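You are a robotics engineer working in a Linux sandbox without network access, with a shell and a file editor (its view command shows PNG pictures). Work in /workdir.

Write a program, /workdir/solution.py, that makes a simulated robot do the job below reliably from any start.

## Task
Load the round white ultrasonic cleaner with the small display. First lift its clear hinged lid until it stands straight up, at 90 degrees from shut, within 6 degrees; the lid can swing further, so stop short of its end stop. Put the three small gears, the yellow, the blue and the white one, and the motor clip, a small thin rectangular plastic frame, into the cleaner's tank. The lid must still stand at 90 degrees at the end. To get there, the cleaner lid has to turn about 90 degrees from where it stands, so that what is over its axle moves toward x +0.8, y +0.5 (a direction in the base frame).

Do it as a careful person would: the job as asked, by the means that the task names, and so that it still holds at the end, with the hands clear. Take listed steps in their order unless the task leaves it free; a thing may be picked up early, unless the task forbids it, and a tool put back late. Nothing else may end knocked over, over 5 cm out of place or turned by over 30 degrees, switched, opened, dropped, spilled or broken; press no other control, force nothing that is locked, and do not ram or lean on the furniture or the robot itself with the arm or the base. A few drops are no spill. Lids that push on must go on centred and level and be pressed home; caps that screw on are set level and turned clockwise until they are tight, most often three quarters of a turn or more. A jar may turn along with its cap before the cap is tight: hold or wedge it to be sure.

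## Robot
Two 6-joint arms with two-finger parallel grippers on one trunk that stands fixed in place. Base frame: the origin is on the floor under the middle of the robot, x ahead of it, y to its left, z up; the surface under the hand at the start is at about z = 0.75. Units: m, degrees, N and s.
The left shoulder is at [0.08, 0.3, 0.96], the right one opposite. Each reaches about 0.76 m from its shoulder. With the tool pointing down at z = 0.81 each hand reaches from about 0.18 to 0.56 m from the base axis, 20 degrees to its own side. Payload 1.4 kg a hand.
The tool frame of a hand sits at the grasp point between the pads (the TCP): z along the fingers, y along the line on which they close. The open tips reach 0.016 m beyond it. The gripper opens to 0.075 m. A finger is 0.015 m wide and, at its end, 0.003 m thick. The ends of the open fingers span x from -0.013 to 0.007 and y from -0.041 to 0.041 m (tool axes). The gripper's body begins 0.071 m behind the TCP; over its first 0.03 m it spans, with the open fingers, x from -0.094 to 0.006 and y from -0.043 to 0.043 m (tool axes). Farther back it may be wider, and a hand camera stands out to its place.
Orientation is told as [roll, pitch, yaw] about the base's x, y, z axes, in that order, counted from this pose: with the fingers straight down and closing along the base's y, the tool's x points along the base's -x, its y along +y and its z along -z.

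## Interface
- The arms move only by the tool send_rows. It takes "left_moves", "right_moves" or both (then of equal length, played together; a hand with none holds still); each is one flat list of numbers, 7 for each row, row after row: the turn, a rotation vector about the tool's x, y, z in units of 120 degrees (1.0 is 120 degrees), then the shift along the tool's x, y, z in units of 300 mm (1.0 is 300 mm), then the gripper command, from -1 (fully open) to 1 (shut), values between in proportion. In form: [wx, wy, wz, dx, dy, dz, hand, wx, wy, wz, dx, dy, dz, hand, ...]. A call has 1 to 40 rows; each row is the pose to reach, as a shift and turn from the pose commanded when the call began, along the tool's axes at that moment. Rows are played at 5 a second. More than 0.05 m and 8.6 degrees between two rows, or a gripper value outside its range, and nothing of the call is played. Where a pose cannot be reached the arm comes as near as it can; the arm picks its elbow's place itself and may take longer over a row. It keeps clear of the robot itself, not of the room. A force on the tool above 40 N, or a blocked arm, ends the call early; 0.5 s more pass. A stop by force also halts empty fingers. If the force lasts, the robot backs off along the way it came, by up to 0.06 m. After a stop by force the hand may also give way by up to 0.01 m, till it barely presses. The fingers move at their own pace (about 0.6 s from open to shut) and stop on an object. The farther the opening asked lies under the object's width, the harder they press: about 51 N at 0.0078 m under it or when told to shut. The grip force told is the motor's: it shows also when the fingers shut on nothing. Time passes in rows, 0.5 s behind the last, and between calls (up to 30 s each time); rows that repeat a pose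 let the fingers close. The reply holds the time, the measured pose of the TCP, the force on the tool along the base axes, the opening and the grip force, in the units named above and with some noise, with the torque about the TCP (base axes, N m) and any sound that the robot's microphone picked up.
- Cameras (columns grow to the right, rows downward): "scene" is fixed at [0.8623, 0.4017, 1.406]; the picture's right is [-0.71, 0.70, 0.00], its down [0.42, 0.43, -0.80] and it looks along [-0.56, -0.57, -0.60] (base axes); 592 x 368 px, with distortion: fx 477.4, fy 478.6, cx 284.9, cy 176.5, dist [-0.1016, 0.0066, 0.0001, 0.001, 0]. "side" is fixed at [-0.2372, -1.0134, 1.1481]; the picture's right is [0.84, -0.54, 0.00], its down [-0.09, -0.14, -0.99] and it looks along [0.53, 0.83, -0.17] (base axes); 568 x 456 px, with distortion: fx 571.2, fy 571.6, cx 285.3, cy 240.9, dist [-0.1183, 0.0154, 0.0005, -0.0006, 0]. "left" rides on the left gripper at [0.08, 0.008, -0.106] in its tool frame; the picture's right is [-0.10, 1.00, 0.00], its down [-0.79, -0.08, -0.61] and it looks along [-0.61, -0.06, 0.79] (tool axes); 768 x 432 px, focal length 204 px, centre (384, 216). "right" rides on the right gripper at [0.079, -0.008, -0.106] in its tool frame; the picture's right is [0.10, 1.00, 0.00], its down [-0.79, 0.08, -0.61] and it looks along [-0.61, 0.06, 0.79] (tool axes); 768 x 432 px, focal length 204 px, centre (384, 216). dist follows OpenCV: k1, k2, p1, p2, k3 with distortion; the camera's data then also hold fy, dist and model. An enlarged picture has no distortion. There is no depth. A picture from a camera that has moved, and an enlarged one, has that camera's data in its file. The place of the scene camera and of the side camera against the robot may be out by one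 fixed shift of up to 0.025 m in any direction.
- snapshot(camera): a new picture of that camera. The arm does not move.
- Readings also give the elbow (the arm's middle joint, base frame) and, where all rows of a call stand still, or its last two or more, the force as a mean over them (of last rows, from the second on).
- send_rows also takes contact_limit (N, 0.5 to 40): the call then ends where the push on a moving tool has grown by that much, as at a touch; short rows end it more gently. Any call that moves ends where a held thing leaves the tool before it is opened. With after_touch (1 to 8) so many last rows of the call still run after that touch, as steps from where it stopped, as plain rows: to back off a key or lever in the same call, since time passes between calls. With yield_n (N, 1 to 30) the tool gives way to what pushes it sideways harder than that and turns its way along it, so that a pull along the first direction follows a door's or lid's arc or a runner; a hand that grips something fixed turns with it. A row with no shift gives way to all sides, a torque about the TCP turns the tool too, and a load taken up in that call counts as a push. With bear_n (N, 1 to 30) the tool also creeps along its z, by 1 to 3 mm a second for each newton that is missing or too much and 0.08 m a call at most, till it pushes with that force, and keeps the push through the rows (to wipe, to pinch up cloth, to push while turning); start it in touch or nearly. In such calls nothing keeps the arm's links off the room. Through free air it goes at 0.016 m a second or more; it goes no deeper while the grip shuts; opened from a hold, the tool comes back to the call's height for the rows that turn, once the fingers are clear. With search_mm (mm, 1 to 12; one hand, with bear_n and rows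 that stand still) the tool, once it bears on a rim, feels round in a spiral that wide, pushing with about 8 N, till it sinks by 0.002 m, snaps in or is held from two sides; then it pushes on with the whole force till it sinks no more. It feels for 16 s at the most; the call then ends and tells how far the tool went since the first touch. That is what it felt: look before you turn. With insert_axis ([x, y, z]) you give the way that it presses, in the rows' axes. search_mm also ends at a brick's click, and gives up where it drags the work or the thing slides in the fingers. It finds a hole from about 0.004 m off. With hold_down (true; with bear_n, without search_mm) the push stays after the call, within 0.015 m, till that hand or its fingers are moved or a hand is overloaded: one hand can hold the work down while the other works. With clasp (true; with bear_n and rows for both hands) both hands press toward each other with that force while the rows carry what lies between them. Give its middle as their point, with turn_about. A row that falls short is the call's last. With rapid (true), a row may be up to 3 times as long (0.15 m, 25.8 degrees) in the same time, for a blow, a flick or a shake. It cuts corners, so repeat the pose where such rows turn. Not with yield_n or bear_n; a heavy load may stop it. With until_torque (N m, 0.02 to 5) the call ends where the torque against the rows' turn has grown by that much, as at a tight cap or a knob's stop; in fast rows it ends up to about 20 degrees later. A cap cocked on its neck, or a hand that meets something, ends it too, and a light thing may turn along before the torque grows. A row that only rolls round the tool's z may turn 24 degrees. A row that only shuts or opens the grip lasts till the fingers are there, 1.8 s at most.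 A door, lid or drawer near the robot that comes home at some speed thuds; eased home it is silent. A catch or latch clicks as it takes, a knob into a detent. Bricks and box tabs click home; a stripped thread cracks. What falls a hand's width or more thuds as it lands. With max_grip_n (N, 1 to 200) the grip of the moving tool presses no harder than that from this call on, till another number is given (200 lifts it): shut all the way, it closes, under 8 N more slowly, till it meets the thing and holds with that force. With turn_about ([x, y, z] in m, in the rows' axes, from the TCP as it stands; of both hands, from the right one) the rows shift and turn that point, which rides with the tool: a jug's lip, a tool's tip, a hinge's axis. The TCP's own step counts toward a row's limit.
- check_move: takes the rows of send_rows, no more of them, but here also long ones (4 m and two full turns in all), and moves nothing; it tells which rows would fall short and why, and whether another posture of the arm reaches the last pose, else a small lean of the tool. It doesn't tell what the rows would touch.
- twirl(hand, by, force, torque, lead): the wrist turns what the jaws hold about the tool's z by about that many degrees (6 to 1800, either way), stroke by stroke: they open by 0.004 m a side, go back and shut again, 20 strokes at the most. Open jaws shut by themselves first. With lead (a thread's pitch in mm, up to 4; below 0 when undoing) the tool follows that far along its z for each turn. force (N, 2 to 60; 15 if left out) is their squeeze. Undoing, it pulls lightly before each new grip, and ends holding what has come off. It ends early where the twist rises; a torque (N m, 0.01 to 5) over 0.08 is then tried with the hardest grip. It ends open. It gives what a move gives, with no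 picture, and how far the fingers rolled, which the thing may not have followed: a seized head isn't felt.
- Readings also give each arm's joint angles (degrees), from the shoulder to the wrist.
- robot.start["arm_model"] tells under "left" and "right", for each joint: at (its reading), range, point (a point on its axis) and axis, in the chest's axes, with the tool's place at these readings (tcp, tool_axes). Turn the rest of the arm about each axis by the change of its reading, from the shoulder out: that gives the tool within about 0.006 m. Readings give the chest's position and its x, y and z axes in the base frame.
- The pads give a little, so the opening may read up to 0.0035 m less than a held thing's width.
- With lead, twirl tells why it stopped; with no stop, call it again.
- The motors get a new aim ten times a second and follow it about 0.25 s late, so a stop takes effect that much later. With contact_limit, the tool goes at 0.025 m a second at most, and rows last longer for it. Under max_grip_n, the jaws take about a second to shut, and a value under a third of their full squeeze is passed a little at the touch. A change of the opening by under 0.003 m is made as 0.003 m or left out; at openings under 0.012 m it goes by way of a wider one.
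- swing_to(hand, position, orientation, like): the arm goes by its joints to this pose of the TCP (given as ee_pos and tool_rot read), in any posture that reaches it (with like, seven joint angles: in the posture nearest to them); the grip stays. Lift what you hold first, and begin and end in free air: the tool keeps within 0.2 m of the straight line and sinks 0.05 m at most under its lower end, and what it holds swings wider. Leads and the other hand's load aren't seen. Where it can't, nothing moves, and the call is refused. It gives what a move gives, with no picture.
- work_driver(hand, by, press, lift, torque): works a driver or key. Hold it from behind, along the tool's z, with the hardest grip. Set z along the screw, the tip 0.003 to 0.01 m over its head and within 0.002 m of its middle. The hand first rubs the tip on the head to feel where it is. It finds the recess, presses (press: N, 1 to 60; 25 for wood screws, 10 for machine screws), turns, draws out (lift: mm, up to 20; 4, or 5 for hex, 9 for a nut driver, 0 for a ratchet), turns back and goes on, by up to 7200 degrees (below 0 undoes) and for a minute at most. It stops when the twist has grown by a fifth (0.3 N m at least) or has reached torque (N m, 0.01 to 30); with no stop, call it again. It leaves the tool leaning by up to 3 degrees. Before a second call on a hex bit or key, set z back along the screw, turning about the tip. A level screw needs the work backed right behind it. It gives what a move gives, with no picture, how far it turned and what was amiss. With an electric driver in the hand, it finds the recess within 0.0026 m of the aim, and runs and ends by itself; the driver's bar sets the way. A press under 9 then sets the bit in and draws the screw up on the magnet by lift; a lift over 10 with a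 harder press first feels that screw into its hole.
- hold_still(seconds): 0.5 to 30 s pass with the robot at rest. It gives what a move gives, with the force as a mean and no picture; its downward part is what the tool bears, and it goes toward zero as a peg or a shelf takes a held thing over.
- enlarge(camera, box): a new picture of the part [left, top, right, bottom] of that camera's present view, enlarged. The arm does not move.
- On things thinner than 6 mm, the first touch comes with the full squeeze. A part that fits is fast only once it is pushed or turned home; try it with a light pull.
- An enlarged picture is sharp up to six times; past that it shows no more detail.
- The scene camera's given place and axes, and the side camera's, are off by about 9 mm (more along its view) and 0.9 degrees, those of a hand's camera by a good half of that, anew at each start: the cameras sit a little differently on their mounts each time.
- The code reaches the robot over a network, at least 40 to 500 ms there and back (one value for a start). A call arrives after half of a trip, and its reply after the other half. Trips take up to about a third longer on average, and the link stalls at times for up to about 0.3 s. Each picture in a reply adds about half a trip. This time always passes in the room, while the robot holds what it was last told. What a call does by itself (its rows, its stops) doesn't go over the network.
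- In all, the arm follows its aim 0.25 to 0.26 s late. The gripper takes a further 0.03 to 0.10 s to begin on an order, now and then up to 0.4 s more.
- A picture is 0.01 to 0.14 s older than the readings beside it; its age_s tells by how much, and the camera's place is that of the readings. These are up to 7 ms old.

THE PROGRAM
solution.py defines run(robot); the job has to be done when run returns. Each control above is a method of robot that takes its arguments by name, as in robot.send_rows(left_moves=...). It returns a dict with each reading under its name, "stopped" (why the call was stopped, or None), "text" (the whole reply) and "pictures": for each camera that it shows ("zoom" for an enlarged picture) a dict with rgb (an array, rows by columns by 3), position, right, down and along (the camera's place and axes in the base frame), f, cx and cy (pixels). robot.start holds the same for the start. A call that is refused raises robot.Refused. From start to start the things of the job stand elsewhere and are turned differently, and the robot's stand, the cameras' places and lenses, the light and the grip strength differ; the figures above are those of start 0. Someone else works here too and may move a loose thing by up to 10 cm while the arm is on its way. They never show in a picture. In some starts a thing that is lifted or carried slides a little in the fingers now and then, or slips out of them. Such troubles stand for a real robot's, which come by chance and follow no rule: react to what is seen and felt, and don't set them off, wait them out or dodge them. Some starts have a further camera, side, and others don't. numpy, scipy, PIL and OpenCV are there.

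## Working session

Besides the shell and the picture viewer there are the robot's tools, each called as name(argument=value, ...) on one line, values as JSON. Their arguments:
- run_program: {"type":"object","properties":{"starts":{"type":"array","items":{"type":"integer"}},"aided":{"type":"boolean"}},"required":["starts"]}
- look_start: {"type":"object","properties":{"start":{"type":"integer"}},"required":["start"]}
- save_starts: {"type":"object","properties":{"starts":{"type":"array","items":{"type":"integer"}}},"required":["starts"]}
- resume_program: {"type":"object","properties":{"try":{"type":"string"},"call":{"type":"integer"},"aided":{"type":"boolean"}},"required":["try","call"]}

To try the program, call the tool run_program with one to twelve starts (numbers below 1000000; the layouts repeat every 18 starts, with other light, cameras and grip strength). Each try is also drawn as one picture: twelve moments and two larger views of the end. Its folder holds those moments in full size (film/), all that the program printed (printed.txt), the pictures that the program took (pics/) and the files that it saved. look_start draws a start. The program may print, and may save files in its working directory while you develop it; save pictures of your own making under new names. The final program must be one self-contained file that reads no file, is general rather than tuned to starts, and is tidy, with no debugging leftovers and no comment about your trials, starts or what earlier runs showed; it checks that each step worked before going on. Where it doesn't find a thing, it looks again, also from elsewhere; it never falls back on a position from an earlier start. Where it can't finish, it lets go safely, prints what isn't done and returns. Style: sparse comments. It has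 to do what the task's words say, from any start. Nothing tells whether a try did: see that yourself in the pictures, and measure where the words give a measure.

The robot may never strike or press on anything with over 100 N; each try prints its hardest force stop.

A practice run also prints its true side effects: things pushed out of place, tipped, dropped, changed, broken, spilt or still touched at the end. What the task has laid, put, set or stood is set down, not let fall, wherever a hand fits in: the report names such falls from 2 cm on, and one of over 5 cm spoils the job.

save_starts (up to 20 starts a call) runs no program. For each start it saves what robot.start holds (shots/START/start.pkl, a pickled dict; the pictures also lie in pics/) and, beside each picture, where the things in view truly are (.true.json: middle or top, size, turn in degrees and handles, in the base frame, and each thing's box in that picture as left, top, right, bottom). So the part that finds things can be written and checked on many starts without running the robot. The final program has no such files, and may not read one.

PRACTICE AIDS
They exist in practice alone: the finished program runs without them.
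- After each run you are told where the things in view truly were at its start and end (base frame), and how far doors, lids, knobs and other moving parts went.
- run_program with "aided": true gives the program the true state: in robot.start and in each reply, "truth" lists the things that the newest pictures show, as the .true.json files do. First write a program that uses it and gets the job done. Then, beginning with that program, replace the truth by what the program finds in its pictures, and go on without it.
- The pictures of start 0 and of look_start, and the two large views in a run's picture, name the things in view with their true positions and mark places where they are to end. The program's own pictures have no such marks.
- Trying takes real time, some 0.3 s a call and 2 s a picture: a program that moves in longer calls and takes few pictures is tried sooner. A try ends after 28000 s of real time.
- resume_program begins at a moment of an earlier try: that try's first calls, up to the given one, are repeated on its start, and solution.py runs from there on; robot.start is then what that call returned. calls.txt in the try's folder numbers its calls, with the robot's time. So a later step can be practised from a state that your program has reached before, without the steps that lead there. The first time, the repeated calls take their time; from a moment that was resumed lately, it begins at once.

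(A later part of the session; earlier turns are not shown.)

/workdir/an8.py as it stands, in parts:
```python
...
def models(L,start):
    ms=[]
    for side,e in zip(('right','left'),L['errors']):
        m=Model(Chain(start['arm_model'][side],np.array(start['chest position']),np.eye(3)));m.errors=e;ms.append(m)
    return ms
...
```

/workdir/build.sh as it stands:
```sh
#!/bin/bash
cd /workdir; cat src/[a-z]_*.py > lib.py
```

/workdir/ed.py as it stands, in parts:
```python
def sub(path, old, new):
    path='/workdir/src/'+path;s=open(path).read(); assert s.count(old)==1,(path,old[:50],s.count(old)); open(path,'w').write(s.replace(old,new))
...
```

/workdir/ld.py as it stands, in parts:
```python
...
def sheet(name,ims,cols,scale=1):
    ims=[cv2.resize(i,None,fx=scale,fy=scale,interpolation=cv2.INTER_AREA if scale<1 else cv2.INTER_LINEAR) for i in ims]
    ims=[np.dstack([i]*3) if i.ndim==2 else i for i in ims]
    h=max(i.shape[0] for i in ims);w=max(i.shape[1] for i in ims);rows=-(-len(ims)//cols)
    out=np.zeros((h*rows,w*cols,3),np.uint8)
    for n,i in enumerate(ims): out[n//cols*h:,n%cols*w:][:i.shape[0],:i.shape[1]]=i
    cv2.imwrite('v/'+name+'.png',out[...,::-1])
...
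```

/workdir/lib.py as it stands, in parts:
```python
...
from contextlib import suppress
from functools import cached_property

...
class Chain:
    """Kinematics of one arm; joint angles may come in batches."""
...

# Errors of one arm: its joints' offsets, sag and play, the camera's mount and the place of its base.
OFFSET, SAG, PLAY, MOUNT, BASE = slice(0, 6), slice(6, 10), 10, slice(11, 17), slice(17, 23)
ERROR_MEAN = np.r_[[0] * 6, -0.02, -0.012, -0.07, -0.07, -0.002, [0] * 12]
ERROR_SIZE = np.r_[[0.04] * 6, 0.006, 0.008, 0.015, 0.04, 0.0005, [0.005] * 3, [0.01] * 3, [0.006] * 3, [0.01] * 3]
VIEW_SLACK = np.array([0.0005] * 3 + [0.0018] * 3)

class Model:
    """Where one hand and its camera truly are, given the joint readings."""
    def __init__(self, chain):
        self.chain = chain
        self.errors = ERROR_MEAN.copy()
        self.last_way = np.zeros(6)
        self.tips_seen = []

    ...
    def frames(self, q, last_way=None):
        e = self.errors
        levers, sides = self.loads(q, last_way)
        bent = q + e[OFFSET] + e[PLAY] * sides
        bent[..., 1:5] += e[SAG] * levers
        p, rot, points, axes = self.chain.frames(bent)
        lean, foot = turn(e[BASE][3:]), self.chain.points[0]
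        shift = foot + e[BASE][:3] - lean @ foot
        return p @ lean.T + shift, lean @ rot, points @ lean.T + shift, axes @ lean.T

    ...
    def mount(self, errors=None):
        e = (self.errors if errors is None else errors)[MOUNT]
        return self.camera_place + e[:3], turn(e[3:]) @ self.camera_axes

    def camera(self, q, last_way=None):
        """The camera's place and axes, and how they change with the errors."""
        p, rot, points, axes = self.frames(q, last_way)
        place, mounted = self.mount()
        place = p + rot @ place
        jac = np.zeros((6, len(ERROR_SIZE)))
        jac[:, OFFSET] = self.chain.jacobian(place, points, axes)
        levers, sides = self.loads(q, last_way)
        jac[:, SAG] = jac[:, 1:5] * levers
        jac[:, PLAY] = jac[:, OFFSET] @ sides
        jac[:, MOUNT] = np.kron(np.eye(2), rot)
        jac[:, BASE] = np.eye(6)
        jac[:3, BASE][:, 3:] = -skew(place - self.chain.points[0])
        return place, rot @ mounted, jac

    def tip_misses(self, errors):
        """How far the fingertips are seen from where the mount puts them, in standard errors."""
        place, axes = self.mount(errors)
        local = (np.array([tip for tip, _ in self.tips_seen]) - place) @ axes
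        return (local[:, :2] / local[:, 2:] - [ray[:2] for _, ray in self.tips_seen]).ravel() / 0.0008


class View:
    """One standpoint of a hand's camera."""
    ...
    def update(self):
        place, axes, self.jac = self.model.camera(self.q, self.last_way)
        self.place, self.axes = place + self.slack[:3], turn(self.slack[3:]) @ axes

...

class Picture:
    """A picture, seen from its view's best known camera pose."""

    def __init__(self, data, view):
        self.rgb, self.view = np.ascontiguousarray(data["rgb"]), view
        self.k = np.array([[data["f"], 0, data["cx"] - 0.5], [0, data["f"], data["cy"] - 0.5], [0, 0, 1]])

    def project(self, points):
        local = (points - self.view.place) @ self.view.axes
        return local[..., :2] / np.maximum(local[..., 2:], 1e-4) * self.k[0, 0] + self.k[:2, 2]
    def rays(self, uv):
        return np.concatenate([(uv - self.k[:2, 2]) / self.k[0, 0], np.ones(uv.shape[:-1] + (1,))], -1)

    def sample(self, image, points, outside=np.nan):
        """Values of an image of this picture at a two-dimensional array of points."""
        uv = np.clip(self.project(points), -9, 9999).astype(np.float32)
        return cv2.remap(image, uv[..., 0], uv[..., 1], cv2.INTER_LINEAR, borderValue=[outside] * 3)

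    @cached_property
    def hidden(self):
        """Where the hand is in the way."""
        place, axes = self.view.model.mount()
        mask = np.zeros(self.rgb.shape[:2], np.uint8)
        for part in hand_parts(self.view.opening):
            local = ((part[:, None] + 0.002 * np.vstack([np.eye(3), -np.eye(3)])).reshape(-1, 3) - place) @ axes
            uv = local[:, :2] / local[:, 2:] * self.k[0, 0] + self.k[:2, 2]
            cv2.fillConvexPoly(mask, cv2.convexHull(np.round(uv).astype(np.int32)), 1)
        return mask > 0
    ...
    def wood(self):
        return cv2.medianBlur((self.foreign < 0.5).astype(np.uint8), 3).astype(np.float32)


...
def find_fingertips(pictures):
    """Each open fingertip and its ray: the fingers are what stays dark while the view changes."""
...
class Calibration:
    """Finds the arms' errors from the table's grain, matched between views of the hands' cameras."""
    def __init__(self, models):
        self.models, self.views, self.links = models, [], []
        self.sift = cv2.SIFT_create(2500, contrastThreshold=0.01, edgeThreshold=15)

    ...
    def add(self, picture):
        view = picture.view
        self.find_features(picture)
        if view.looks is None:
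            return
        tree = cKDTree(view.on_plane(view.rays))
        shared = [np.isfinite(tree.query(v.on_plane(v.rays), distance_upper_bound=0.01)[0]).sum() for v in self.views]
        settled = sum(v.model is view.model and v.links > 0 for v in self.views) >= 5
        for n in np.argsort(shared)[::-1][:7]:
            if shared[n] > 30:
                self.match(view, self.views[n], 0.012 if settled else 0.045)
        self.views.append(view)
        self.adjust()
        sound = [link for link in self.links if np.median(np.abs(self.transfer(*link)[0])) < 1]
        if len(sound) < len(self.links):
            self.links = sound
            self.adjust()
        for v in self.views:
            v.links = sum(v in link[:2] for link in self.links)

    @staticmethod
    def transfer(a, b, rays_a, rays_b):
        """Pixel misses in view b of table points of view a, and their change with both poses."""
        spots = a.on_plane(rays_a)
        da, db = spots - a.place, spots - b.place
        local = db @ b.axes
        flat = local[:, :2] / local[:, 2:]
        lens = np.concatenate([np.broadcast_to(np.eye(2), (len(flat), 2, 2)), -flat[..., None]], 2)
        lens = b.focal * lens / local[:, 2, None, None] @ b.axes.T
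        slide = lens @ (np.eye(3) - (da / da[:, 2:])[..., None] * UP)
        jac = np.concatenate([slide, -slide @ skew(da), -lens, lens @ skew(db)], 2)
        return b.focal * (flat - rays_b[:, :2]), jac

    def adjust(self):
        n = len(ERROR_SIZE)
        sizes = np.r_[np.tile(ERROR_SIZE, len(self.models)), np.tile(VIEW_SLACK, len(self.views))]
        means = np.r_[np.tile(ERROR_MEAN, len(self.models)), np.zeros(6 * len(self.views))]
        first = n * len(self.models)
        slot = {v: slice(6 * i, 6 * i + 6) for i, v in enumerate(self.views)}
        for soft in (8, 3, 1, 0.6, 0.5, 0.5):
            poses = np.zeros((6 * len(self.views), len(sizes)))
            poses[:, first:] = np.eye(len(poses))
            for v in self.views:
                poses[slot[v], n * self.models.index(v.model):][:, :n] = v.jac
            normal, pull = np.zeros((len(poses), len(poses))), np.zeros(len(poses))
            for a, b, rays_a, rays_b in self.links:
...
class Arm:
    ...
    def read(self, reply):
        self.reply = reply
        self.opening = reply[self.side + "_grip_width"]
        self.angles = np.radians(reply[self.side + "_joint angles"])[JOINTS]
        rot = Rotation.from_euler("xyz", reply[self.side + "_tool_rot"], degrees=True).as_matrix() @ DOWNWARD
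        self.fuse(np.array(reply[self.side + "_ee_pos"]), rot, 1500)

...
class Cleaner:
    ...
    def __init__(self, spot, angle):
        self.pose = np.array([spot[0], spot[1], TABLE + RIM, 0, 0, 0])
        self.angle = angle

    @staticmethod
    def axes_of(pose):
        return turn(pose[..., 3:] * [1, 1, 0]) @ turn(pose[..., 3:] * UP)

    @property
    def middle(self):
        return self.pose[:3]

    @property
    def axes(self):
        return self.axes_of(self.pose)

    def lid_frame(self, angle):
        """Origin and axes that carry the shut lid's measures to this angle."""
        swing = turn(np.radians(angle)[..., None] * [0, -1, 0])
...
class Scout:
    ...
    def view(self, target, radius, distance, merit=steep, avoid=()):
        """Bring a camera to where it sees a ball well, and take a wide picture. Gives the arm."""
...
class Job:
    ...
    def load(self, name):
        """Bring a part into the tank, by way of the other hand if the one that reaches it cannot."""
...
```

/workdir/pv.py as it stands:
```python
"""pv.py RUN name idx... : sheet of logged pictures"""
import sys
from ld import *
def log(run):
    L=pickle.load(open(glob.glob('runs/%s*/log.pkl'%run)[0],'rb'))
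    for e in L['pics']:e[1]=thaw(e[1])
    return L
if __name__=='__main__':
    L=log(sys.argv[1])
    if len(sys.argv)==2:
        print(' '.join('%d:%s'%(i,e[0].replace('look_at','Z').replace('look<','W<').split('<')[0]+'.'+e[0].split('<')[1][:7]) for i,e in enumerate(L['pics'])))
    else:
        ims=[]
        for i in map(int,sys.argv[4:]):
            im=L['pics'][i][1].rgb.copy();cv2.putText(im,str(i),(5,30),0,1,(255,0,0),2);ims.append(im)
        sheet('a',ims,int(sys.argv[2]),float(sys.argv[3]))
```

View /workdir/v/a.png

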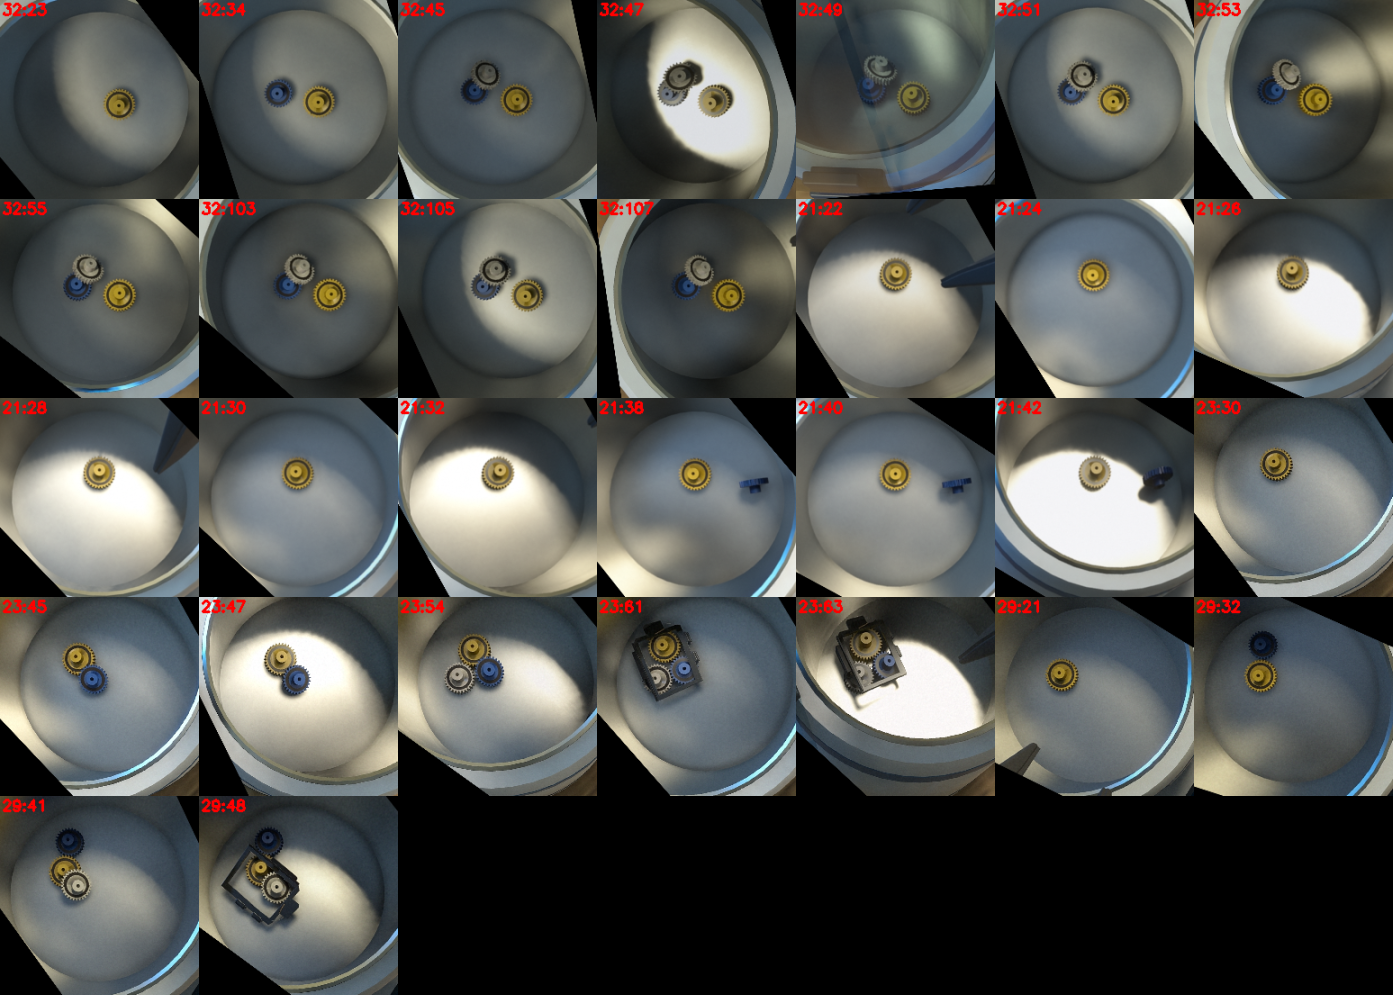

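```bash
cd /workdir && grep -v '^   go' runs/013_start21/trace.txt | cut -c1-170 | sed -n '28,75p'; python3 - <<'E'
from pv import *
L=log('013_start32')
for e in L['pics'][-4:]: print(e[0],np.degrees(e[1].view.q),e[1].view.place*1000)
L=log('013_start21')
for e in L['pics'][-14:]: print(e[0],np.degrees(e[1].view.q),e[1].view.place*1000,e[1].view.links)
print(L['cleaner'])
s=pickle.load(open('shots/0/start.pkl','rb'));print(s['arm_model']['right']['range'])
E
```

```text
  locate#22 yellow gear 0.38 [446.8  22. ] off [13.7 -0.8] links 7 el 78 z781
  locate#24 yellow gear 0.11 [447.8  15. ] off [14.7 -7.8] links 7 el 81 z781
  locate#26 yellow gear 0.38 [447.8  23.3] off [14.7  0.5] links 7 el 67 z781
TROUBLE yellow gear is not seen in tank fetch<attempt<_run_code
  locate#28 yellow gear 0.38 [447.   23.3] off [14.   0.5] links 7 el 77 z781
  locate#30 yellow gear 0.15 [445.   23.5] off [12.   0.8] links 7 el 78 z781
  locate#32 yellow gear 0.42 [446.5  22. ] off [13.5 -0.8] links 7 el 71 z781
  locate#34 blue gear 0.73 [ 384.8 -168.2] off [ 0.2 -0.3] links 7 el 71 z750
  plan_grasp right cost 0.1 gap 52 open 32 y22 t10 l0
  locate#36 blue gear 0.79 [ 384.6 -168.7] off [-0.2 -0.5] links 7 el 57 z750
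   drift [ 0.6 -0.6  0.5] links 7
   jaws 0.0 -> 14.4 14.8 N
  plan_placing right cost 1.2 gap 10 open 19 y117 t22 l-13
  STOP stopped in row 15 (right hand): the held thing left the tool; the commanded pose is now th [0.2, 0.1, 0.4]
TROUBLE  row 15 (right hand): held thing left tool; commanded pose is now meas send<follow<travel
   jaws 0.0 -> 0.0 0.1 N
  locate#38 blue gear 0.11 [443.3  -6.7] off [ 10.2 -29.5] links 7 el 77 z781
  locate#40 blue gear 0.13 [434.5 -13.7] off [  1.5 -36.5] links 7 el 88 z781
  locate#42 blue gear 0.09 [442.8 -17. ] off [  9.7 -39.8] links 7 el 65 z781
  locate#52 blue gear 0.07 [ 500.9 -293.1] off [-12.    8.5] links 7 el 75 z750
  locate#54 blue gear 0.00 [ 507.  -100.7] off [-25. -25.] links 7 el 76 z750
   via 1
survey left [12, 9, 10, 27, 26, 14, 14, 7, 11, 22, 25, 11, 10, 13, 10, 16, 10, 20, 19, 16, 17, 16, 18, 10, 9, 17, 13, 16, 15, 8, 10, 11, 9, 8, 8, 8, 8, 7, 9, 7, 7, 1, 7, 
   via 1
   via 1
   via 1
TROUBLE blue gear is not to be seen find<load<fetch
TROUBLE no clear way for arm route<travel<view
TROUBLE no clear way for arm route<travel<view
TROUBLE no clear way for arm route<travel<view
TROUBLE no clear way for arm route<travel<view
TROUBLE no clear way for arm route<travel<view
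TROUBLE no clear way for arm route<travel<view
TROUBLE no clear way for arm route<travel<view
TROUBLE no clear way for arm route<travel<view
TROUBLE no clear way for arm route<travel<view
TROUBLE no clear way for arm route<travel<view
TROUBLE no clear way for arm route<travel<view
TROUBLE no clear way for arm route<travel<view
TROUBLE no clear way for arm route<travel<view
TROUBLE no clear way for arm route<travel<view
TROUBLE no clear way for arm route<travel<view
TROUBLE no clear way for arm route<travel<view
TROUBLE no clear way for arm route<travel<view
TROUBLE no clear way for arm route<travel<view
TROUBLE no clear way for arm route<travel<view
TROUBLE no clear way for arm route<travel<view
TROUBLE no clear way for arm route<travel<view
look<view<find [36.6 23.  81.1 86.5 85.3 98.5] [ 273.6    9.1 1073.8]
look<view<find [36.7 22.9 81.3 86.5 85.3 98.5] [ 272.8    9.  1073.8]
look<view<find [37.  22.4 81.9 86.5 85.3 98.8] [ 269.4    9.4 1074.3]
look<view<find [38.1 22.4 81.9 86.4 85.1 99.8] [ 265.5   14.2 1074. ]
look<view<find [56.8 53.9 52.6 66.3 79.5 90.1] [222.4 179.5 982.4] 8
look<view<find [ 8.4 62.8 55.2 14.  70.4 93.6] [599.1 -85.8 953.7] 10
look<view<find [ 18.5  65.8  45.9  14.9  68.8 100.9] [577.5  10.2 987.3] 8
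look<view<find [ 47.3  27.4 100.1  63.5  71.9  68.4] [ 176.8    4.5 1000.8] 7
look<view<find [-1.7 71.4 19.  73.8 70.8 95.4] [ 603.8 -184.1 1012. ] 7
look<view<find [ 20.1  60.7  34.9  53.8 111.2 -91. ] [ 627.7  233.5 1051.9] 7
look<view<find [-1.8 46.4 66.3 73.7 88.   9.8] [ 387.7 -294.8  982.9] 7
look<view<find [-4.3 29.8 88.5 57.8 92.1  6.9] [343.9 320.7 983.1] 6
look<view<find [ 54.2 -10.9 134.5  58.1  94.  -66. ] [ 245.3 -234.3 1008.8] 8
look<view<find [ -1.5  43.2  71.   66.7  92.3 -98.7] [ 526.7 -426.4  977.5] 8
look<view<find [  0.3  48.3  58.3  73.7  92.4 -69.8] [496.3 413.4 991.2] 0
look<view<find [ -1.5  14.6 117.3  56.3  93.7 -25.8] [ 245.6 -365.3  982. ] 7
look<view<find [ 76.7  48.5  58.4  54.7 116.1 -76.5] [ 293.3  134.5 1035.6] 7
look<view<find [ -2.1  54.1  84.1  -6.9  90.1 -97. ] [ 609.8 -433.6  898.4] 6
(array([ 0.4,  0. ,  0.8, -0. , -0. ,  3.7]), np.float64(88.0))
[[-148.0, 173.0], [-88.0, 118.0], [0.0, 0.0], [2.0, 175.0], [-88.0, 88.0], [2.0, 178.0], [-118.0, 118.0]]
```

```bash
cd /workdir && cat mock2.py; cat mock.py | head -60
```

```text
"""Stand-in with stubbed vision and a toy gripper: catches plain errors in the job's logic."""
import sys,os
from mock import *
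from an7 import things
NM={.018:'yellow gear',.015:'blue gear',.016:'white gear',.032:CLIP}
class Toy(Mock):
    def __init__(s,n,slip=0):
        super().__init__(n);T=things(n);s.slip=slip;s.cmd={}
        s.parts={NM[k[1]]:[np.r_[t['centre'][:2],TABLE],t['yaw']+90] for k,t in T.items() if k[0] in('spur gear','motor clip')}
        l=T['cleaner lid',0];piv=np.array(l['pivot']);u=unit((np.array(l['handles'][0])-piv)*[1,1,0])
        s.c=Cleaner(piv+.069*u,0.);s.c.pose[5]=np.radians(heading(u));s.held=None;s.n=0
    def swing_to(s,hand,position,orientation,like=None):
        R=Rotation.from_euler('xyz',orientation,degrees=True).as_matrix()@DOWNWARD
        s.q[hand]=s.ch[hand].solve(np.array(position),R,s.q[hand])[0];s.cmd[hand]=s.q[hand];return s.state()
    def send_rows(s,**k):
        h='left' if 'left_moves' in k else 'right';real=s.q[h].copy();s.q[h]=s.cmd.get(h,real);s.trail=[];super().send_rows(**k);s.cmd[h]=s.q[h]
        for q in s.trail: real=np.clip(real,q-JOINT_LAG,q+JOINT_LAG)
        s.q[h]=real
        p,R=s.job.arms[h=='left'].model.frames(s.q[h])[:2];tip=p+R@[0,0,.012];stop=None
        if s.w[h]>.005 and s.held:
            if s.held!='lid':
                inside=np.linalg.norm((tip-s.c.middle)[:2])<.05;z=.781 if inside else TABLE
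                print('mock: set',s.held,'inside',inside,'drop %.0f'%((tip[2]-z)*1000));s.parts[s.held][0]=np.r_[tip[:2],z]
            s.held=None
        if s.w[h]<.005:
            if not s.held:
                if np.linalg.norm(tip-(lambda o,A:o+A@TAB_GRIP)(*s.c.lid_frame(s.c.angle)))<.012:s.held='lid'
                for n,(at,_) in s.parts.items():
                    if np.linalg.norm(tip-at)<.012:s.held=n;s.n=0
            if s.held=='lid':
                l=(tip-s.c.middle)@s.c.axes-PIVOT;s.c.angle=np.degrees(np.arctan2(l[2],l[0]))
            elif s.held:
                s.n+=1
                if s.slip and s.n==2:
                    s.slip-=1;s.parts[s.held][0]=np.r_[tip[:2]+.02,TABLE];print('mock: slip',s.held);s.held=None;stop='the held thing left the tool'
            s.w[h]={None:0,'lid':.025,CLIP:.031,'yellow gear':.0165}.get(s.held,.015)
        return dict(s.state(),stopped=stop)
    def enlarge(s,camera,box):
        r=super().enlarge(camera,box);r['pictures']['zoom']['rgb'][:]=[160,130,80];return r
def go(n,slip):
    toy=Toy(n,slip);G={'__name__':'sol'};src=open('solution.py').read();a=src.index('import pickle, types, time') if 'import pickle, types, time' in src else len(src)
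    exec(compile(src[:a],'solution.py','exec'),G);S=G['Sighting']
    def sees(p,at):
        uv=p.project(at);return 0<uv[0]<768 and 0<uv[1]<432
    G['glimpses']=lambda p,c,h:[S(k,at.copy(),.9,y) for k,(at,y) in toy.parts.items() if k!=toy.held and sees(p,at) and at[2]<.76 and np.abs(at-c)[:2].max()<h]
    G['locate']=lambda p,k,c,h:S(k,toy.parts[k][0].copy(),1.,toy.parts[k][1]) if np.linalg.norm(toy.parts[k][0]-c)<h+.006 and k!=toy.held else S(k,c,.1)
    G['band_spots']=lambda pics:[toy.c.middle-.012*UP];G['find_fingertips']=lambda p:[]
    C=G['Cleaner']
    def fit(c,*a,**k):c.pose=toy.c.pose.copy();return 50
    C.fit=fit;C.shift_seen=lambda c,p:np.zeros(3);C.lid_scores=lambda c,p,s:20*np.exp(-(LID_ANGLES-toy.c.angle)**2/9)
    oi=G['Job'].__init__
    def init(j,r):oi(j,r);toy.job=j
    G['Job'].__init__=init
    exec(compile('\n'*src[:a].count('\n')+src[a:],'solution.py','exec'),G);os.chdir('/tmp');G['run'](toy);os.chdir('/workdir');print(n,'lid',round(toy.c.angle,1))
if __name__=='__main__':
    for n in sys.argv[1:]: go(int(n.split(':')[0]),int((n+':0').split(':')[1]))
"""Kinematic stand-in for the robot, to catch plain errors before a real run."""
import pickle,runpy,numpy as np,sys,json,glob,cv2
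from lib import *
class Mock:
    class Refused(Exception):pass
    def __init__(s,n):
        s.start=pickle.load(open(f'shots/{n}/start.pkl','rb'))
        s.start['truth']=[t for f in glob.glob(f'shots/{n}/pics/*.true.json') for t in json.load(open(f))['things']]
        s.ch={h:Chain(s.start['arm_model'][h],np.array(s.start['chest position']),np.eye(3)) for h in('left','right')}
        s.q={h:s.ch[h].home.copy() for h in s.ch};s.w={h:.075 for h in s.ch};s.t=0
        s.m={}
        for h,c in s.ch.items():
            p,A=camera_pose(s.start['pictures'][h]);s.m[h]=(c.tool.T@(p-c.tcp),c.tool.T@A)
    def state(s):
        r=dict(stopped=None,text='',clock=s.t,truth=s.start['truth'])
        for h,c in s.ch.items():
            p,R,_,_=c.frames(s.q[h]);a=np.zeros(7);a[JOINTS]=np.degrees(s.q[h])
            r.update({h+'_ee_pos':p.round(4),h+'_tool_rot':Rotation.from_matrix(R@DOWNWARD).as_euler('xyz',degrees=True).round(1),h+'_joint angles':a.round(1),h+'_grip_width':s.w[h],h+'_ft_force':[0,0,0],h+'_grip_force':0})
        return r
    def send_rows(s,**k):
        for h,c in s.ch.items():
            if h+'_moves' not in k:continue
            rows=np.reshape(k[h+'_moves'],(-1,7));assert 1<=len(rows)<=40
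            p0,R0,_,_=c.frames(s.q[h]);pl,Rl=p0,R0
            for r in rows:
                p=p0+R0@r[3:6]*.3;R=R0@turn(np.radians(r[:3]*120))
                assert np.linalg.norm(p-pl)<.05 and np.degrees(np.linalg.norm(turn_of(R@Rl.T)))<8.6,'row too long'
                pl,Rl=p,R;lo,hi=c.low,c.high;c.low,c.high=lo-.04,hi+.04;s.q[h],ok=c.solve(p,R,s.q[h]);c.low,c.high=lo,hi;s.t+=.2;getattr(s,'trail',[]).append(s.q[h])
                if not ok:print('mock: unreachable')
            s.w[h]=(1-r[6])/2*.075
        return s.state()
    def enlarge(s,camera,box):
        p,R,_,_=s.ch[camera].frames(s.q[camera]);c=p+R@s.m[camera][0];A=R@s.m[camera][1];z=432/(box[3]-box[1])
        d=dict(position=c,right=A[:,0],down=A[:,1],along=A[:,2],f=203.6*z,cx=(384-box[0])*z,cy=(216-box[1])*z,rgb=np.zeros((432,768,3),np.uint8))
        return dict(pictures={'zoom':d,camera:d})
    def snapshot(s,camera): return s.enlarge(camera,(0,0,768,432))
if __name__=='__main__':
    for n in sys.argv[1:]: runpy.run_path('solution.py')['run'](Mock(int(n)))
```

```bash
cd /workdir && cat > an11.py <<'E'
import sys
from pv import *
ims=[]
for run in sys.argv[1:]:
    L=log(run);pics=[e[1] for e in L['pics'] if e[0].startswith('survey')][:9]
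    p=pics[0];place,axes=p.view.model.mount()
    seen=find_fingertips(pics)
    steady=np.sort([q.rgb[...,0] for q in pics],0)[-2]
    im=cv2.cvtColor(cv2.resize(np.clip(steady*1.3,0,255).astype(np.uint8),None,fx=8,fy=8,interpolation=cv2.INTER_CUBIC),cv2.COLOR_GRAY2RGB)
    out=[]
    for tip,ray in seen:
        l=(tip-place)@axes;u=(l[:2]/l[2]*p.k[0,0]+p.k[:2,2]+0.5)*8;d=(ray[:2]*p.k[0,0]+p.k[:2,2]+0.5)*8
        cv2.circle(im,tuple(int(v) for v in u),3,(255,0,0),-1);cv2.circle(im,tuple(int(v) for v in d),3,(0,255,0),-1)
        out.append((d-u)/8);u=u.astype(int);ims.append(im[u[1]-60:u[1]+140,u[0]-80:u[0]+80].copy())
    print(run,out,(place-p.view.model.camera_place)*1000)
sheet('a',ims,8,1)
E
python3 an11.py 013_start32 013_start21 013_start23 013_start29 012_start12 011_start5 010_start2 009_start1
```

```text
013_start32 [array([-1.4, -0.8]), array([ 1.4, -0.5])] [-4.4  3.1  3.4]
013_start21 [array([-0.7, -0.3]), array([ 0.8, -0.1])] [-6.5 -3.   0.8]
013_start23 [array([-0.9, -0.6]), array([ 0.7, -0. ])] [-3.1 -2.7 -5.8]
013_start29 [array([-0.9, -0.4]), array([ 1. , -0.2])] [-3.1 -1.7  2.9]
012_start12 [array([-0.5, -0.2]), array([ 0.5, -0.1])] [2.6 2.6 1.7]Traceback (most recent call last):
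  File "/workdir/an11.py", line 5, in <module>
    L=log(run);pics=[e[1] for e in L['pics'] if e[0].startswith('survey')][:9]
  File "/workdir/pv.py", line 5, in log
    L=pickle.load(open(glob.glob('runs/%s*/log.pkl'%run)[0],'rb'))
                       ~~~~~~~~~~~~~~~~~~~~~~~~~~~~~~~~~^^^
IndexError: list index out of range
```

View /workdir/v/a.png

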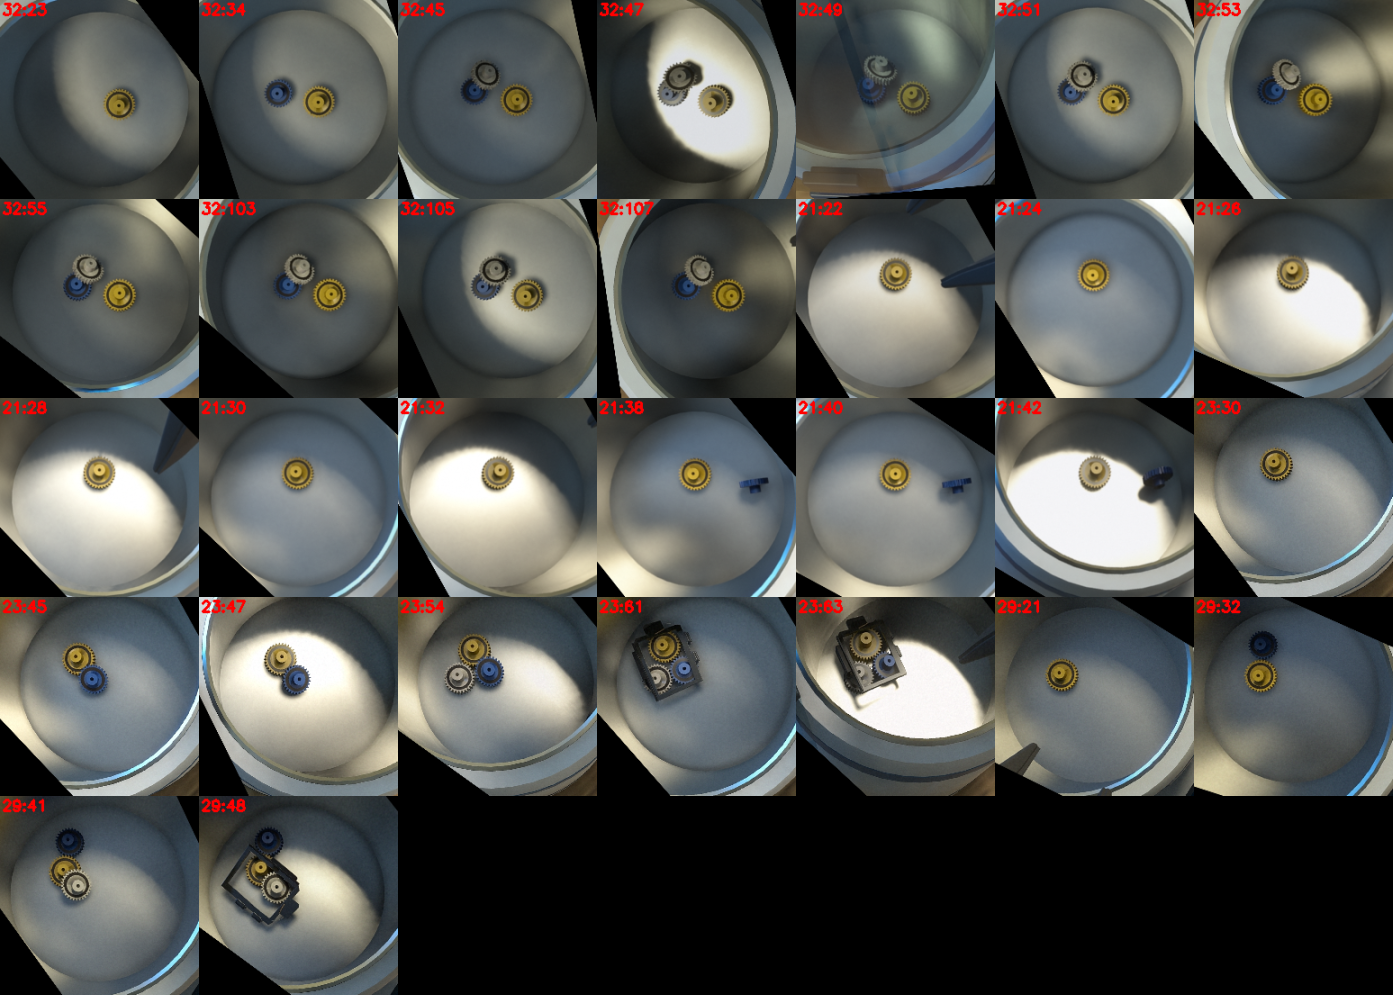

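```bash
cd /workdir && cat ed.py && python3 - <<'E'
from ed import *
sub('a_geom','from functools import cached_property','from functools import cached_property, lru_cache')
sub('b_calib','''# Errors of one arm: its joints' offsets, sag and play, the camera's mount and the place of its base.
OFFSET, SAG, PLAY, MOUNT, BASE = slice(0, 6), slice(6, 10), 10, slice(11, 17), slice(17, 23)
ERROR_MEAN = np.r_[[0] * 6, -0.02, -0.012, -0.07, -0.07, -0.002, [0] * 12]
ERROR_SIZE = np.r_[[0.04] * 6, 0.006, 0.008, 0.015, 0.04, 0.0005, [0.005] * 3, [0.01] * 3, [0.006] * 3, [0.01] * 3]
''','''# Errors of one arm: its joints' offsets, sag and play, the camera's mount, and the places of its base and its tool.
OFFSET, SAG, PLAY, MOUNT, BASE, TOOL = slice(0, 6), slice(6, 10), 10, slice(11, 17), slice(17, 23), slice(23, 26)
ERROR_MEAN = np.r_[[0] * 6, -0.02, -0.012, -0.07, -0.07, -0.002, [0] * 15]
ERROR_SIZE = np.r_[[0.04] * 6, 0.006, 0.008, 0.015, 0.04, 0.0005, np.repeat([0.005, 0.01, 0.006, 0.01, 0.003], 3)]
''')
sub('b_calib','self.errors = ERROR_MEAN.copy()','self.errors, self.expected = ERROR_MEAN.copy(), ERROR_MEAN.copy()')
sub('b_calib','return p @ lean.T + shift, lean @ rot,','return (p + rot @ e[TOOL]) @ lean.T + shift, lean @ rot,')
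sub('b_calib','''        jac[:, BASE] = np.eye(6)
''','''        jac[:3, TOOL], jac[:, BASE] = rot, np.eye(6)
''')
sub('b_calib','''        self.models, self.views, self.links = models, [], []
''','''        self.models, self.views, self.links, self.anchors = models, [], [], {}
''')
sub('b_calib','''        means = np.r_[np.tile(ERROR_MEAN, len(self.models)), np.zeros(6 * len(self.views))]
''','''        means = np.concatenate([m.expected for m in self.models] + [np.zeros(6 * len(self.views))])
''')
sub('b_calib','''        for v in self.views:
            v.links = sum(v in link[:2] for link in self.links)
''','''        for v in self.views:
            v.links = sum(v in link[:2] for link in self.links)
        if len(self.anchors) > 1:
            self.hold_frame()

    def fix_frame(self):
        self.anchors = self.anchors or {v: v.place for v in self.views if v.links}

    def hold_frame(self):
        """Slide both arms' bases till the first views lie where they did, so that what they showed stays valid."""
        now, then = (np.array(places) * [1, 1, 0] for places in zip(*((v.place, p) for v, p in self.anchors.items())))
        spread = now - now.mean(0)
        twist = np.cross(spread, then).sum(0) / (spread ** 2).sum()
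        for m in self.models:
            step = np.r_[(then - now).mean(0) + np.cross(twist, m.chain.points[0] - now.mean(0)), twist]
            m.errors[BASE] += step
            m.expected[BASE] += step
        for v in self.views:
            v.update()
''')
sub('b_calib','''class Picture:
''','''def layer(method):
    """An image derived from a picture; only the latest are kept."""
    return property(lru_cache(14)(method))


class Picture:
''')
sub('b_calib','''        return cv2.remap(image, uv[..., 0]''','''        return cv2.remap(np.asarray(image, np.float32), uv[..., 0]''')
for n in ('shade','tint','foreign'):
    sub('b_calib','    @cached_property\n    def %s('%n,'    @layer\n    def %s('%n)
sub('b_calib','''        return cv2.medianBlur((self.foreign < 0.5).astype(np.uint8), 3).astype(np.float32)''','''        return cv2.medianBlur((self.foreign < 0.5).astype(np.uint8), 3)''')
E
grep -n "sample(" src/*.py | cut -c1-170
```

```text
def sub(path, old, new):
    path='/workdir/src/'+path;s=open(path).read(); assert s.count(old)==1,(path,old[:50],s.count(old)); open(path,'w').write(s.replace(old,new))
def between(path,a,b,new):
    path='/workdir/src/'+path;s=open(path).read(); assert s.count(a)==1,(a,s.count(a)); i=s.index(a); j=s.index(b,i) if b else len(s); open(path,'w').write(s[:i]+new+s[j:])
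src/b_calib.py:101:    def sample(self, image, points, outside=np.nan):
src/b_calib.py:142:    wood = np.array([p.sample(p.wood, grid) for p in pictures]).reshape(-1, *grid.shape[:2])
src/b_calib.py:149:    tints = np.vstack([p.sample(chroma(cv2.blur(p.rgb, (5, 5))), grid)[bare] for p in pictures])
src/b_calib.py:189:        usable = picture.sample(picture.wood, grid) > 0.9
src/b_calib.py:193:        grey = np.log(picture.sample(picture.rgb.sum(2, dtype=np.float32), grid, 0) + 15)
src/e_cleaner.py:27:    light, dark = (picture.sample(picture.shade, points + side * width * across) for side in (1, -1))
src/e_cleaner.py:38:        below, band, above = (p.sample(p.shade, grid + z * UP) for z in (-0.008, 0, 0.008))
src/f_parts.py:70:    foreign = np.nan_to_num(picture.sample(picture.foreign, grid), nan=0.5)
src/f_parts.py:71:    tint = picture.sample(picture.tint, grid, 0)
src/f_parts.py:72:    shade = picture.sample(np.nan_to_num(picture.shade), grid, 0)
src/f_parts.py:92:    shade = picture.sample(picture.shade, grid)
src/f_parts.py:100:    scores = np.hypot(*waves) * tint_fits(name, mean_over(picture.sample(picture.tint, grid, 0), r < 0.005))
src/f_parts.py:110:    layers = [picture.sample(picture.shade, grid) / 0.5, picture.sample(picture.tint[..., 1], grid) / 0.3]
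src/g_room.py:19:            return picture.sample(mask, where.reshape(-1, *where.shape[2:])).reshape(where.shape[:-1])
src/i_job.py:165:        bare = picture.sample(picture.wood, plane_grid(spot, 0.014 if name == CLIP else 0.008, 0.001, TABLE)).mean() > 0.93Traceback (most recent call last):
  File "<stdin>", line 2, in <module>
  File "/workdir/ed.py", line 2, in sub
    path='/workdir/src/'+path;s=open(path).read(); assert s.count(old)==1,(path,old[:50],s.count(old)); open(path,'w').write(s.replace(old,new))
                                ~~~~^^^^^^
FileNotFoundError: [Errno 2] No such file or directory: '/workdir/src/a_geom'
```

```bash
cd /workdir && cat > ed.py <<'E'
import glob
def _p(path): return glob.glob('/workdir/src/'+path.replace('.py','')+'*.py')[0]
def sub(path, old, new):
    path=_p(path);s=open(path).read(); assert s.count(old)==1,(path,old[:50],s.count(old)); open(path,'w').write(s.replace(old,new))
def between(path,a,b,new):
    path=_p(path);s=open(path).read(); assert s.count(a)==1,(a,s.count(a)); i=s.index(a); j=s.index(b,i) if b else len(s); open(path,'w').write(s[:i]+new+s[j:])
E
cp -r src src_013 && python3 - <<'E'
from ed import *
sub('a_geom','from functools import cached_property','from functools import cached_property, lru_cache')
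sub('b_calib','''# Errors of one arm: its joints' offsets, sag and play, the camera's mount and the place of its base.
OFFSET, SAG, PLAY, MOUNT, BASE = slice(0, 6), slice(6, 10), 10, slice(11, 17), slice(17, 23)
ERROR_MEAN = np.r_[[0] * 6, -0.02, -0.012, -0.07, -0.07, -0.002, [0] * 12]
ERROR_SIZE = np.r_[[0.04] * 6, 0.006, 0.008, 0.015, 0.04, 0.0005, [0.005] * 3, [0.01] * 3, [0.006] * 3, [0.01] * 3]
''','''# Errors of one arm: its joints' offsets, sag and play, the camera's mount, and the places of its base and its tool.
OFFSET, SAG, PLAY, MOUNT, BASE, TOOL = slice(0, 6), slice(6, 10), 10, slice(11, 17), slice(17, 23), slice(23, 26)
ERROR_MEAN = np.r_[[0] * 6, -0.02, -0.012, -0.07, -0.07, -0.002, [0] * 15]
ERROR_SIZE = np.r_[[0.04] * 6, 0.006, 0.008, 0.015, 0.04, 0.0005, np.repeat([0.005, 0.01, 0.006, 0.01, 0.003], 3)]
''')
sub('b_calib','self.errors = ERROR_MEAN.copy()','self.errors, self.expected = ERROR_MEAN.copy(), ERROR_MEAN.copy()')
sub('b_calib','return p @ lean.T + shift, lean @ rot,','return (p + rot @ e[TOOL]) @ lean.T + shift, lean @ rot,')
sub('b_calib','''        jac[:, BASE] = np.eye(6)
''','''        jac[:3, TOOL], jac[:, BASE] = rot, np.eye(6)
''')
sub('b_calib','''        self.models, self.views, self.links = models, [], []
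''','''        self.models, self.views, self.links, self.anchors = models, [], [], {}
''')
sub('b_calib','''        means = np.r_[np.tile(ERROR_MEAN, len(self.models)), np.zeros(6 * len(self.views))]
''','''        means = np.concatenate([m.expected for m in self.models] + [np.zeros(6 * len(self.views))])
''')
sub('b_calib','''        for v in self.views:
            v.links = sum(v in link[:2] for link in self.links)
''','''        for v in self.views:
            v.links = sum(v in link[:2] for link in self.links)
        if len(self.anchors) > 1:
            self.hold_frame()

    def fix_frame(self):
        self.anchors = self.anchors or {v: v.place for v in self.views if v.links}

    def hold_frame(self):
        """Slide both arms' bases till the first views lie where they did, so that what they showed stays valid."""
        now, then = np.array([(v.place, place) for v, place in self.anchors.items()]).swapaxes(0, 1) * [1, 1, 0]
        spread = now - now.mean(0)
        twist = np.cross(spread, then).sum(0) / (spread ** 2).sum()
        for m in self.models:
            step = np.r_[(then - now).mean(0) + np.cross(twist, m.chain.points[0] - now.mean(0)), twist]
            m.errors[BASE] += step
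            m.expected[BASE] += step
        for v in self.views:
            v.update()
''')
for n in ('tint','foreign'):
    sub('b_calib','    @cached_property\n    def %s('%n,'    @property\n    @lru_cache(2)\n    def %s('%n)
sub('b_calib','''        return cv2.remap(image, uv[..., 0]''','''        return cv2.remap(np.asarray(image, np.float32), uv[..., 0]''')
sub('b_calib','''        return cv2.medianBlur((self.foreign < 0.5).astype(np.uint8), 3).astype(np.float32)''','''        return cv2.medianBlur((self.foreign < 0.5).astype(np.uint8), 3)''')
E
./build.sh
cat > an12.py <<'E'
"""replay the calibration of a logged run"""
import sys
from pv import *
s=pickle.load(open('shots/0/start.pkl','rb'))
def replay(run,upto=60,show=True):
    L=log(run);ms=[]
    for side in('right','left'):
        ms.append(Model(Chain(s['arm_model'][side],np.array(s['chest position']),np.eye(3))))
    cal=Calibration(ms);last=[m.chain.home for m in ms];done=[False,False];pend=[];out=[]
    for i,e in enumerate(L['pics'][:upto]):
        p=e[1];k=int(p.view.model.camera_place[1]>0);m=ms[k]
        m.camera_place,m.camera_axes,m.wood=p.view.model.camera_place,p.view.model.camera_axes,p.view.model.wood
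        m.last_way=np.clip(m.last_way+(p.view.q-last[k])/.002,-1,1);last[k]=p.view.q
        p.view=View(m,p.view.q,p.view.opening)
        if e[0].startswith('look_at'): continue
        if e[0].startswith('survey'):
            pend.append(p)
            if L['pics'][i+1][0].startswith('survey'): continue
            m.tips_seen=find_fingertips(pend);cal.adjust()
            for p in pend: p.view.update();cal.add(p)
            pend=[];cal.fix_frame()
        else: p.view.update();cal.add(p)
        if show and (i<12 or i%5==0): print(i,k,'tipmiss px',m.tip_misses(m.errors)*0.0008*305,'tool',m.errors[TOOL]*1000,'mount',m.errors[MOUNT][:3]*1000,'base',m.expected[BASE][:2]*1000,'slack',p.view.slack[:3]*1000,'first',cal.views[2].place*1000)
    return L,cal
if __name__=='__main__':
    for run in sys.argv[2:]: print(run);replay(run,int(sys.argv[1]))
E
time python3 an12.py 50 013_start32 013_start23 013_start29
```

```text
013_start32
8 0 tipmiss px [ 0.  0. -0. -0.] tool [ 2.2 -0.2 -1.7] mount [-6.   3.3  4.9] base [0. 0.] slack [ 0.  -0.1 -0.3] first [ 221.7 -206.5 1060.7]
9 0 tipmiss px [ 0.  0. -0. -0.] tool [ 2.1 -0.2 -1.5] mount [-5.9  3.2  4.9] base [-0.1  0.2] slack [ 0.1 -0.4  0.1] first [ 221.7 -206.5 1060.8]
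11 0 tipmiss px [ 0.  0. -0. -0.] tool [ 2.1 -0.2 -1.2] mount [-5.9  3.1  5. ] base [-0.3  0.4] slack [ 0. -0.  0.] first [ 221.6 -206.5 1060.9]
15 0 tipmiss px [ 0.  0. -0. -0.] tool [ 2.4 -0.3 -1.3] mount [-6.   3.1  4.9] base [-0.9  0.3] slack [-0.1  0.2  0.3] first [ 221.6 -206.3 1061.3]
30 0 tipmiss px [ 0.  0. -0. -0.] tool [ 2.5 -0.2 -1.3] mount [-6.   3.1  4.9] base [-1.3 -0.4] slack [ 0.   0.7 -0.5] first [ 221.5 -206.2 1061.6]
35 0 tipmiss px [ 0.  0. -0. -0.] tool [ 2.7 -0.4 -0.8] mount [-6.   3.1  4.9] base [-1.8 -0.3] slack [-3.3 -2.6 -1.2] first [ 221.4 -206.1 1062.1]
013_start23
8 0 tipmiss px [ 0.  0. -0. -0.] tool [ 1.7 -0.4 -0.4] mount [-4.1 -2.7 -4.7] base [0. 0.] slack [ 0.   0.1 -0.2] first [ 228.7 -208.3 1066.9]
9 0 tipmiss px [ 0.  0. -0. -0.] tool [ 1.8 -0.7 -0.5] mount [-4.2 -2.8 -4.8] base [-0.3  0.1] slack [-0.3  0.1  0.2] first [ 228.8 -208.3 1067. ]
11 0 tipmiss px [ 0.  0. -0. -0.] tool [ 2.  -0.6 -0.4] mount [-4.2 -2.7 -4.8] base [-0.2  0.1] slack [ 0.1 -0.2 -0.1] first [ 228.7 -208.2 1067.2]
35 0 tipmiss px [ 0.  0. -0. -0.] tool [ 1.8 -0.4 -1.2] mount [-4.1 -2.8 -4.7] base [-1.7  0.1] slack [-0.1  0.   0.1] first [ 228.8 -208.2 1067. ]
013_start29
8 0 tipmiss px [ 0.  0. -0.  0.] tool [2.1 0.  0.1] mount [-4.1 -1.5  4.1] base [0. 0.] slack [-0.1  0.  -0.1] first [ 235.5 -205.1 1053.3]
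9 0 tipmiss px [ 0.  0. -0. -0.] tool [ 2.   0.1 -0.1] mount [-4.  -1.7  4.1] base [-0.   0.4] slack [ 0.2 -0.3 -0.2] first [ 235.5 -205.1 1053.4]
11 0 tipmiss px [ 0.  0. -0. -0.] tool [ 2.   0.1 -0.7] mount [-4.1 -1.6  4.1] base [0.3 0.6] slack [ 0.4 -0.2 -0. ] first [ 235.5 -205.2 1053.2]
15 0 tipmiss px [ 0.  0. -0. -0.] tool [ 2.4 -0.3 -0.5] mount [-4.1 -1.6  4.1] base [-0.7  0.3] slack [-1.3 -0.4 -0.7] first [ 235.4 -205.1 1054.1]
20 0 tipmiss px [ 0.  0. -0. -0.] tool [ 2.4 -0.3 -0.5] mount [-4.1 -1.6  4.1] base [-0.7  0.2] slack [-0.  -0.  -0.3] first [ 235.4 -205.  1054.1]
30 0 tipmiss px [ 0.  0. -0. -0.] tool [ 2.3 -0.1 -0.7] mount [-4.1 -1.6  4.1] base [-0.4  0.2] slack [0.2 0.2 0.1] first [ 235.4 -205.1 1053.9]
35 0 tipmiss px [ 0.  0. -0. -0.] tool [ 2.4 -0.2 -0.6] mount [-4.1 -1.6  4.1] base [-0.5  0.3] slack [-0.3  0.1 -0.2] first [ 235.3 -205.  1053.9]
40 0 tipmiss px [ 0.  0. -0. -0.] tool [ 2.4 -0.1 -0.8] mount [-4.1 -1.7  4.1] base [-0.5  0.3] slack [ 0.1 -0.1 -0. ] first [ 235.4 -205.  1053.9]
real	2m2.317s
user	3m20.700s
sys	0m2.159s
```

```bash
cd /workdir && cat > an9.py <<'E'
import sys
from an12 import *
ims=[]
for run in sys.argv[1:]:
    L,cal=replay(run,9,False);L=log(run);m=cal.models[0];n=0
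    for i,e in enumerate(L['pics']):
        if not e[0].startswith('look_at<confirm<pick') or e[1].view.model.camera_place[1]>0: continue
        p=e[1];place,axes=m.mount()
        im=cv2.resize(np.clip(p.rgb*1.5,0,255).astype(np.uint8),None,fx=4,fy=4,interpolation=cv2.INTER_CUBIC);cs=[]
        for side in(-1,1):
            pts=np.array([[x,side*(p.view.opening/2+t),z] for x,z in((0.0055,0.016),(0.007,0.008)) for t in(0,0.0015,0.003)])
            l=(pts-place)@axes;uv=(l[:,:2]/l[:,2:]*p.k[0,0]+p.k[:2,2]+0.5)*4
            for u in uv: cv2.circle(im,tuple(int(v) for v in u),2,(255,0,0),-1)
            u=uv[1].astype(int);c=im[max(0,u[1]-50):u[1]+130,max(0,u[0]-80):u[0]+80].copy()
            if c.shape[:2]==(180,160): cv2.putText(c,'%s %.0f'%(run[-2:],p.view.opening*1000),(2,16),0,0.55,(255,0,0),2);cs.append(c)
        if len(cs)==2 and n<4: ims+=cs;n+=1
sheet('a',ims,8,1)
E
python3 an9.py 013_start32 013_start29 013_start23 013_start21 012_start12
```

```text
(no output)
```

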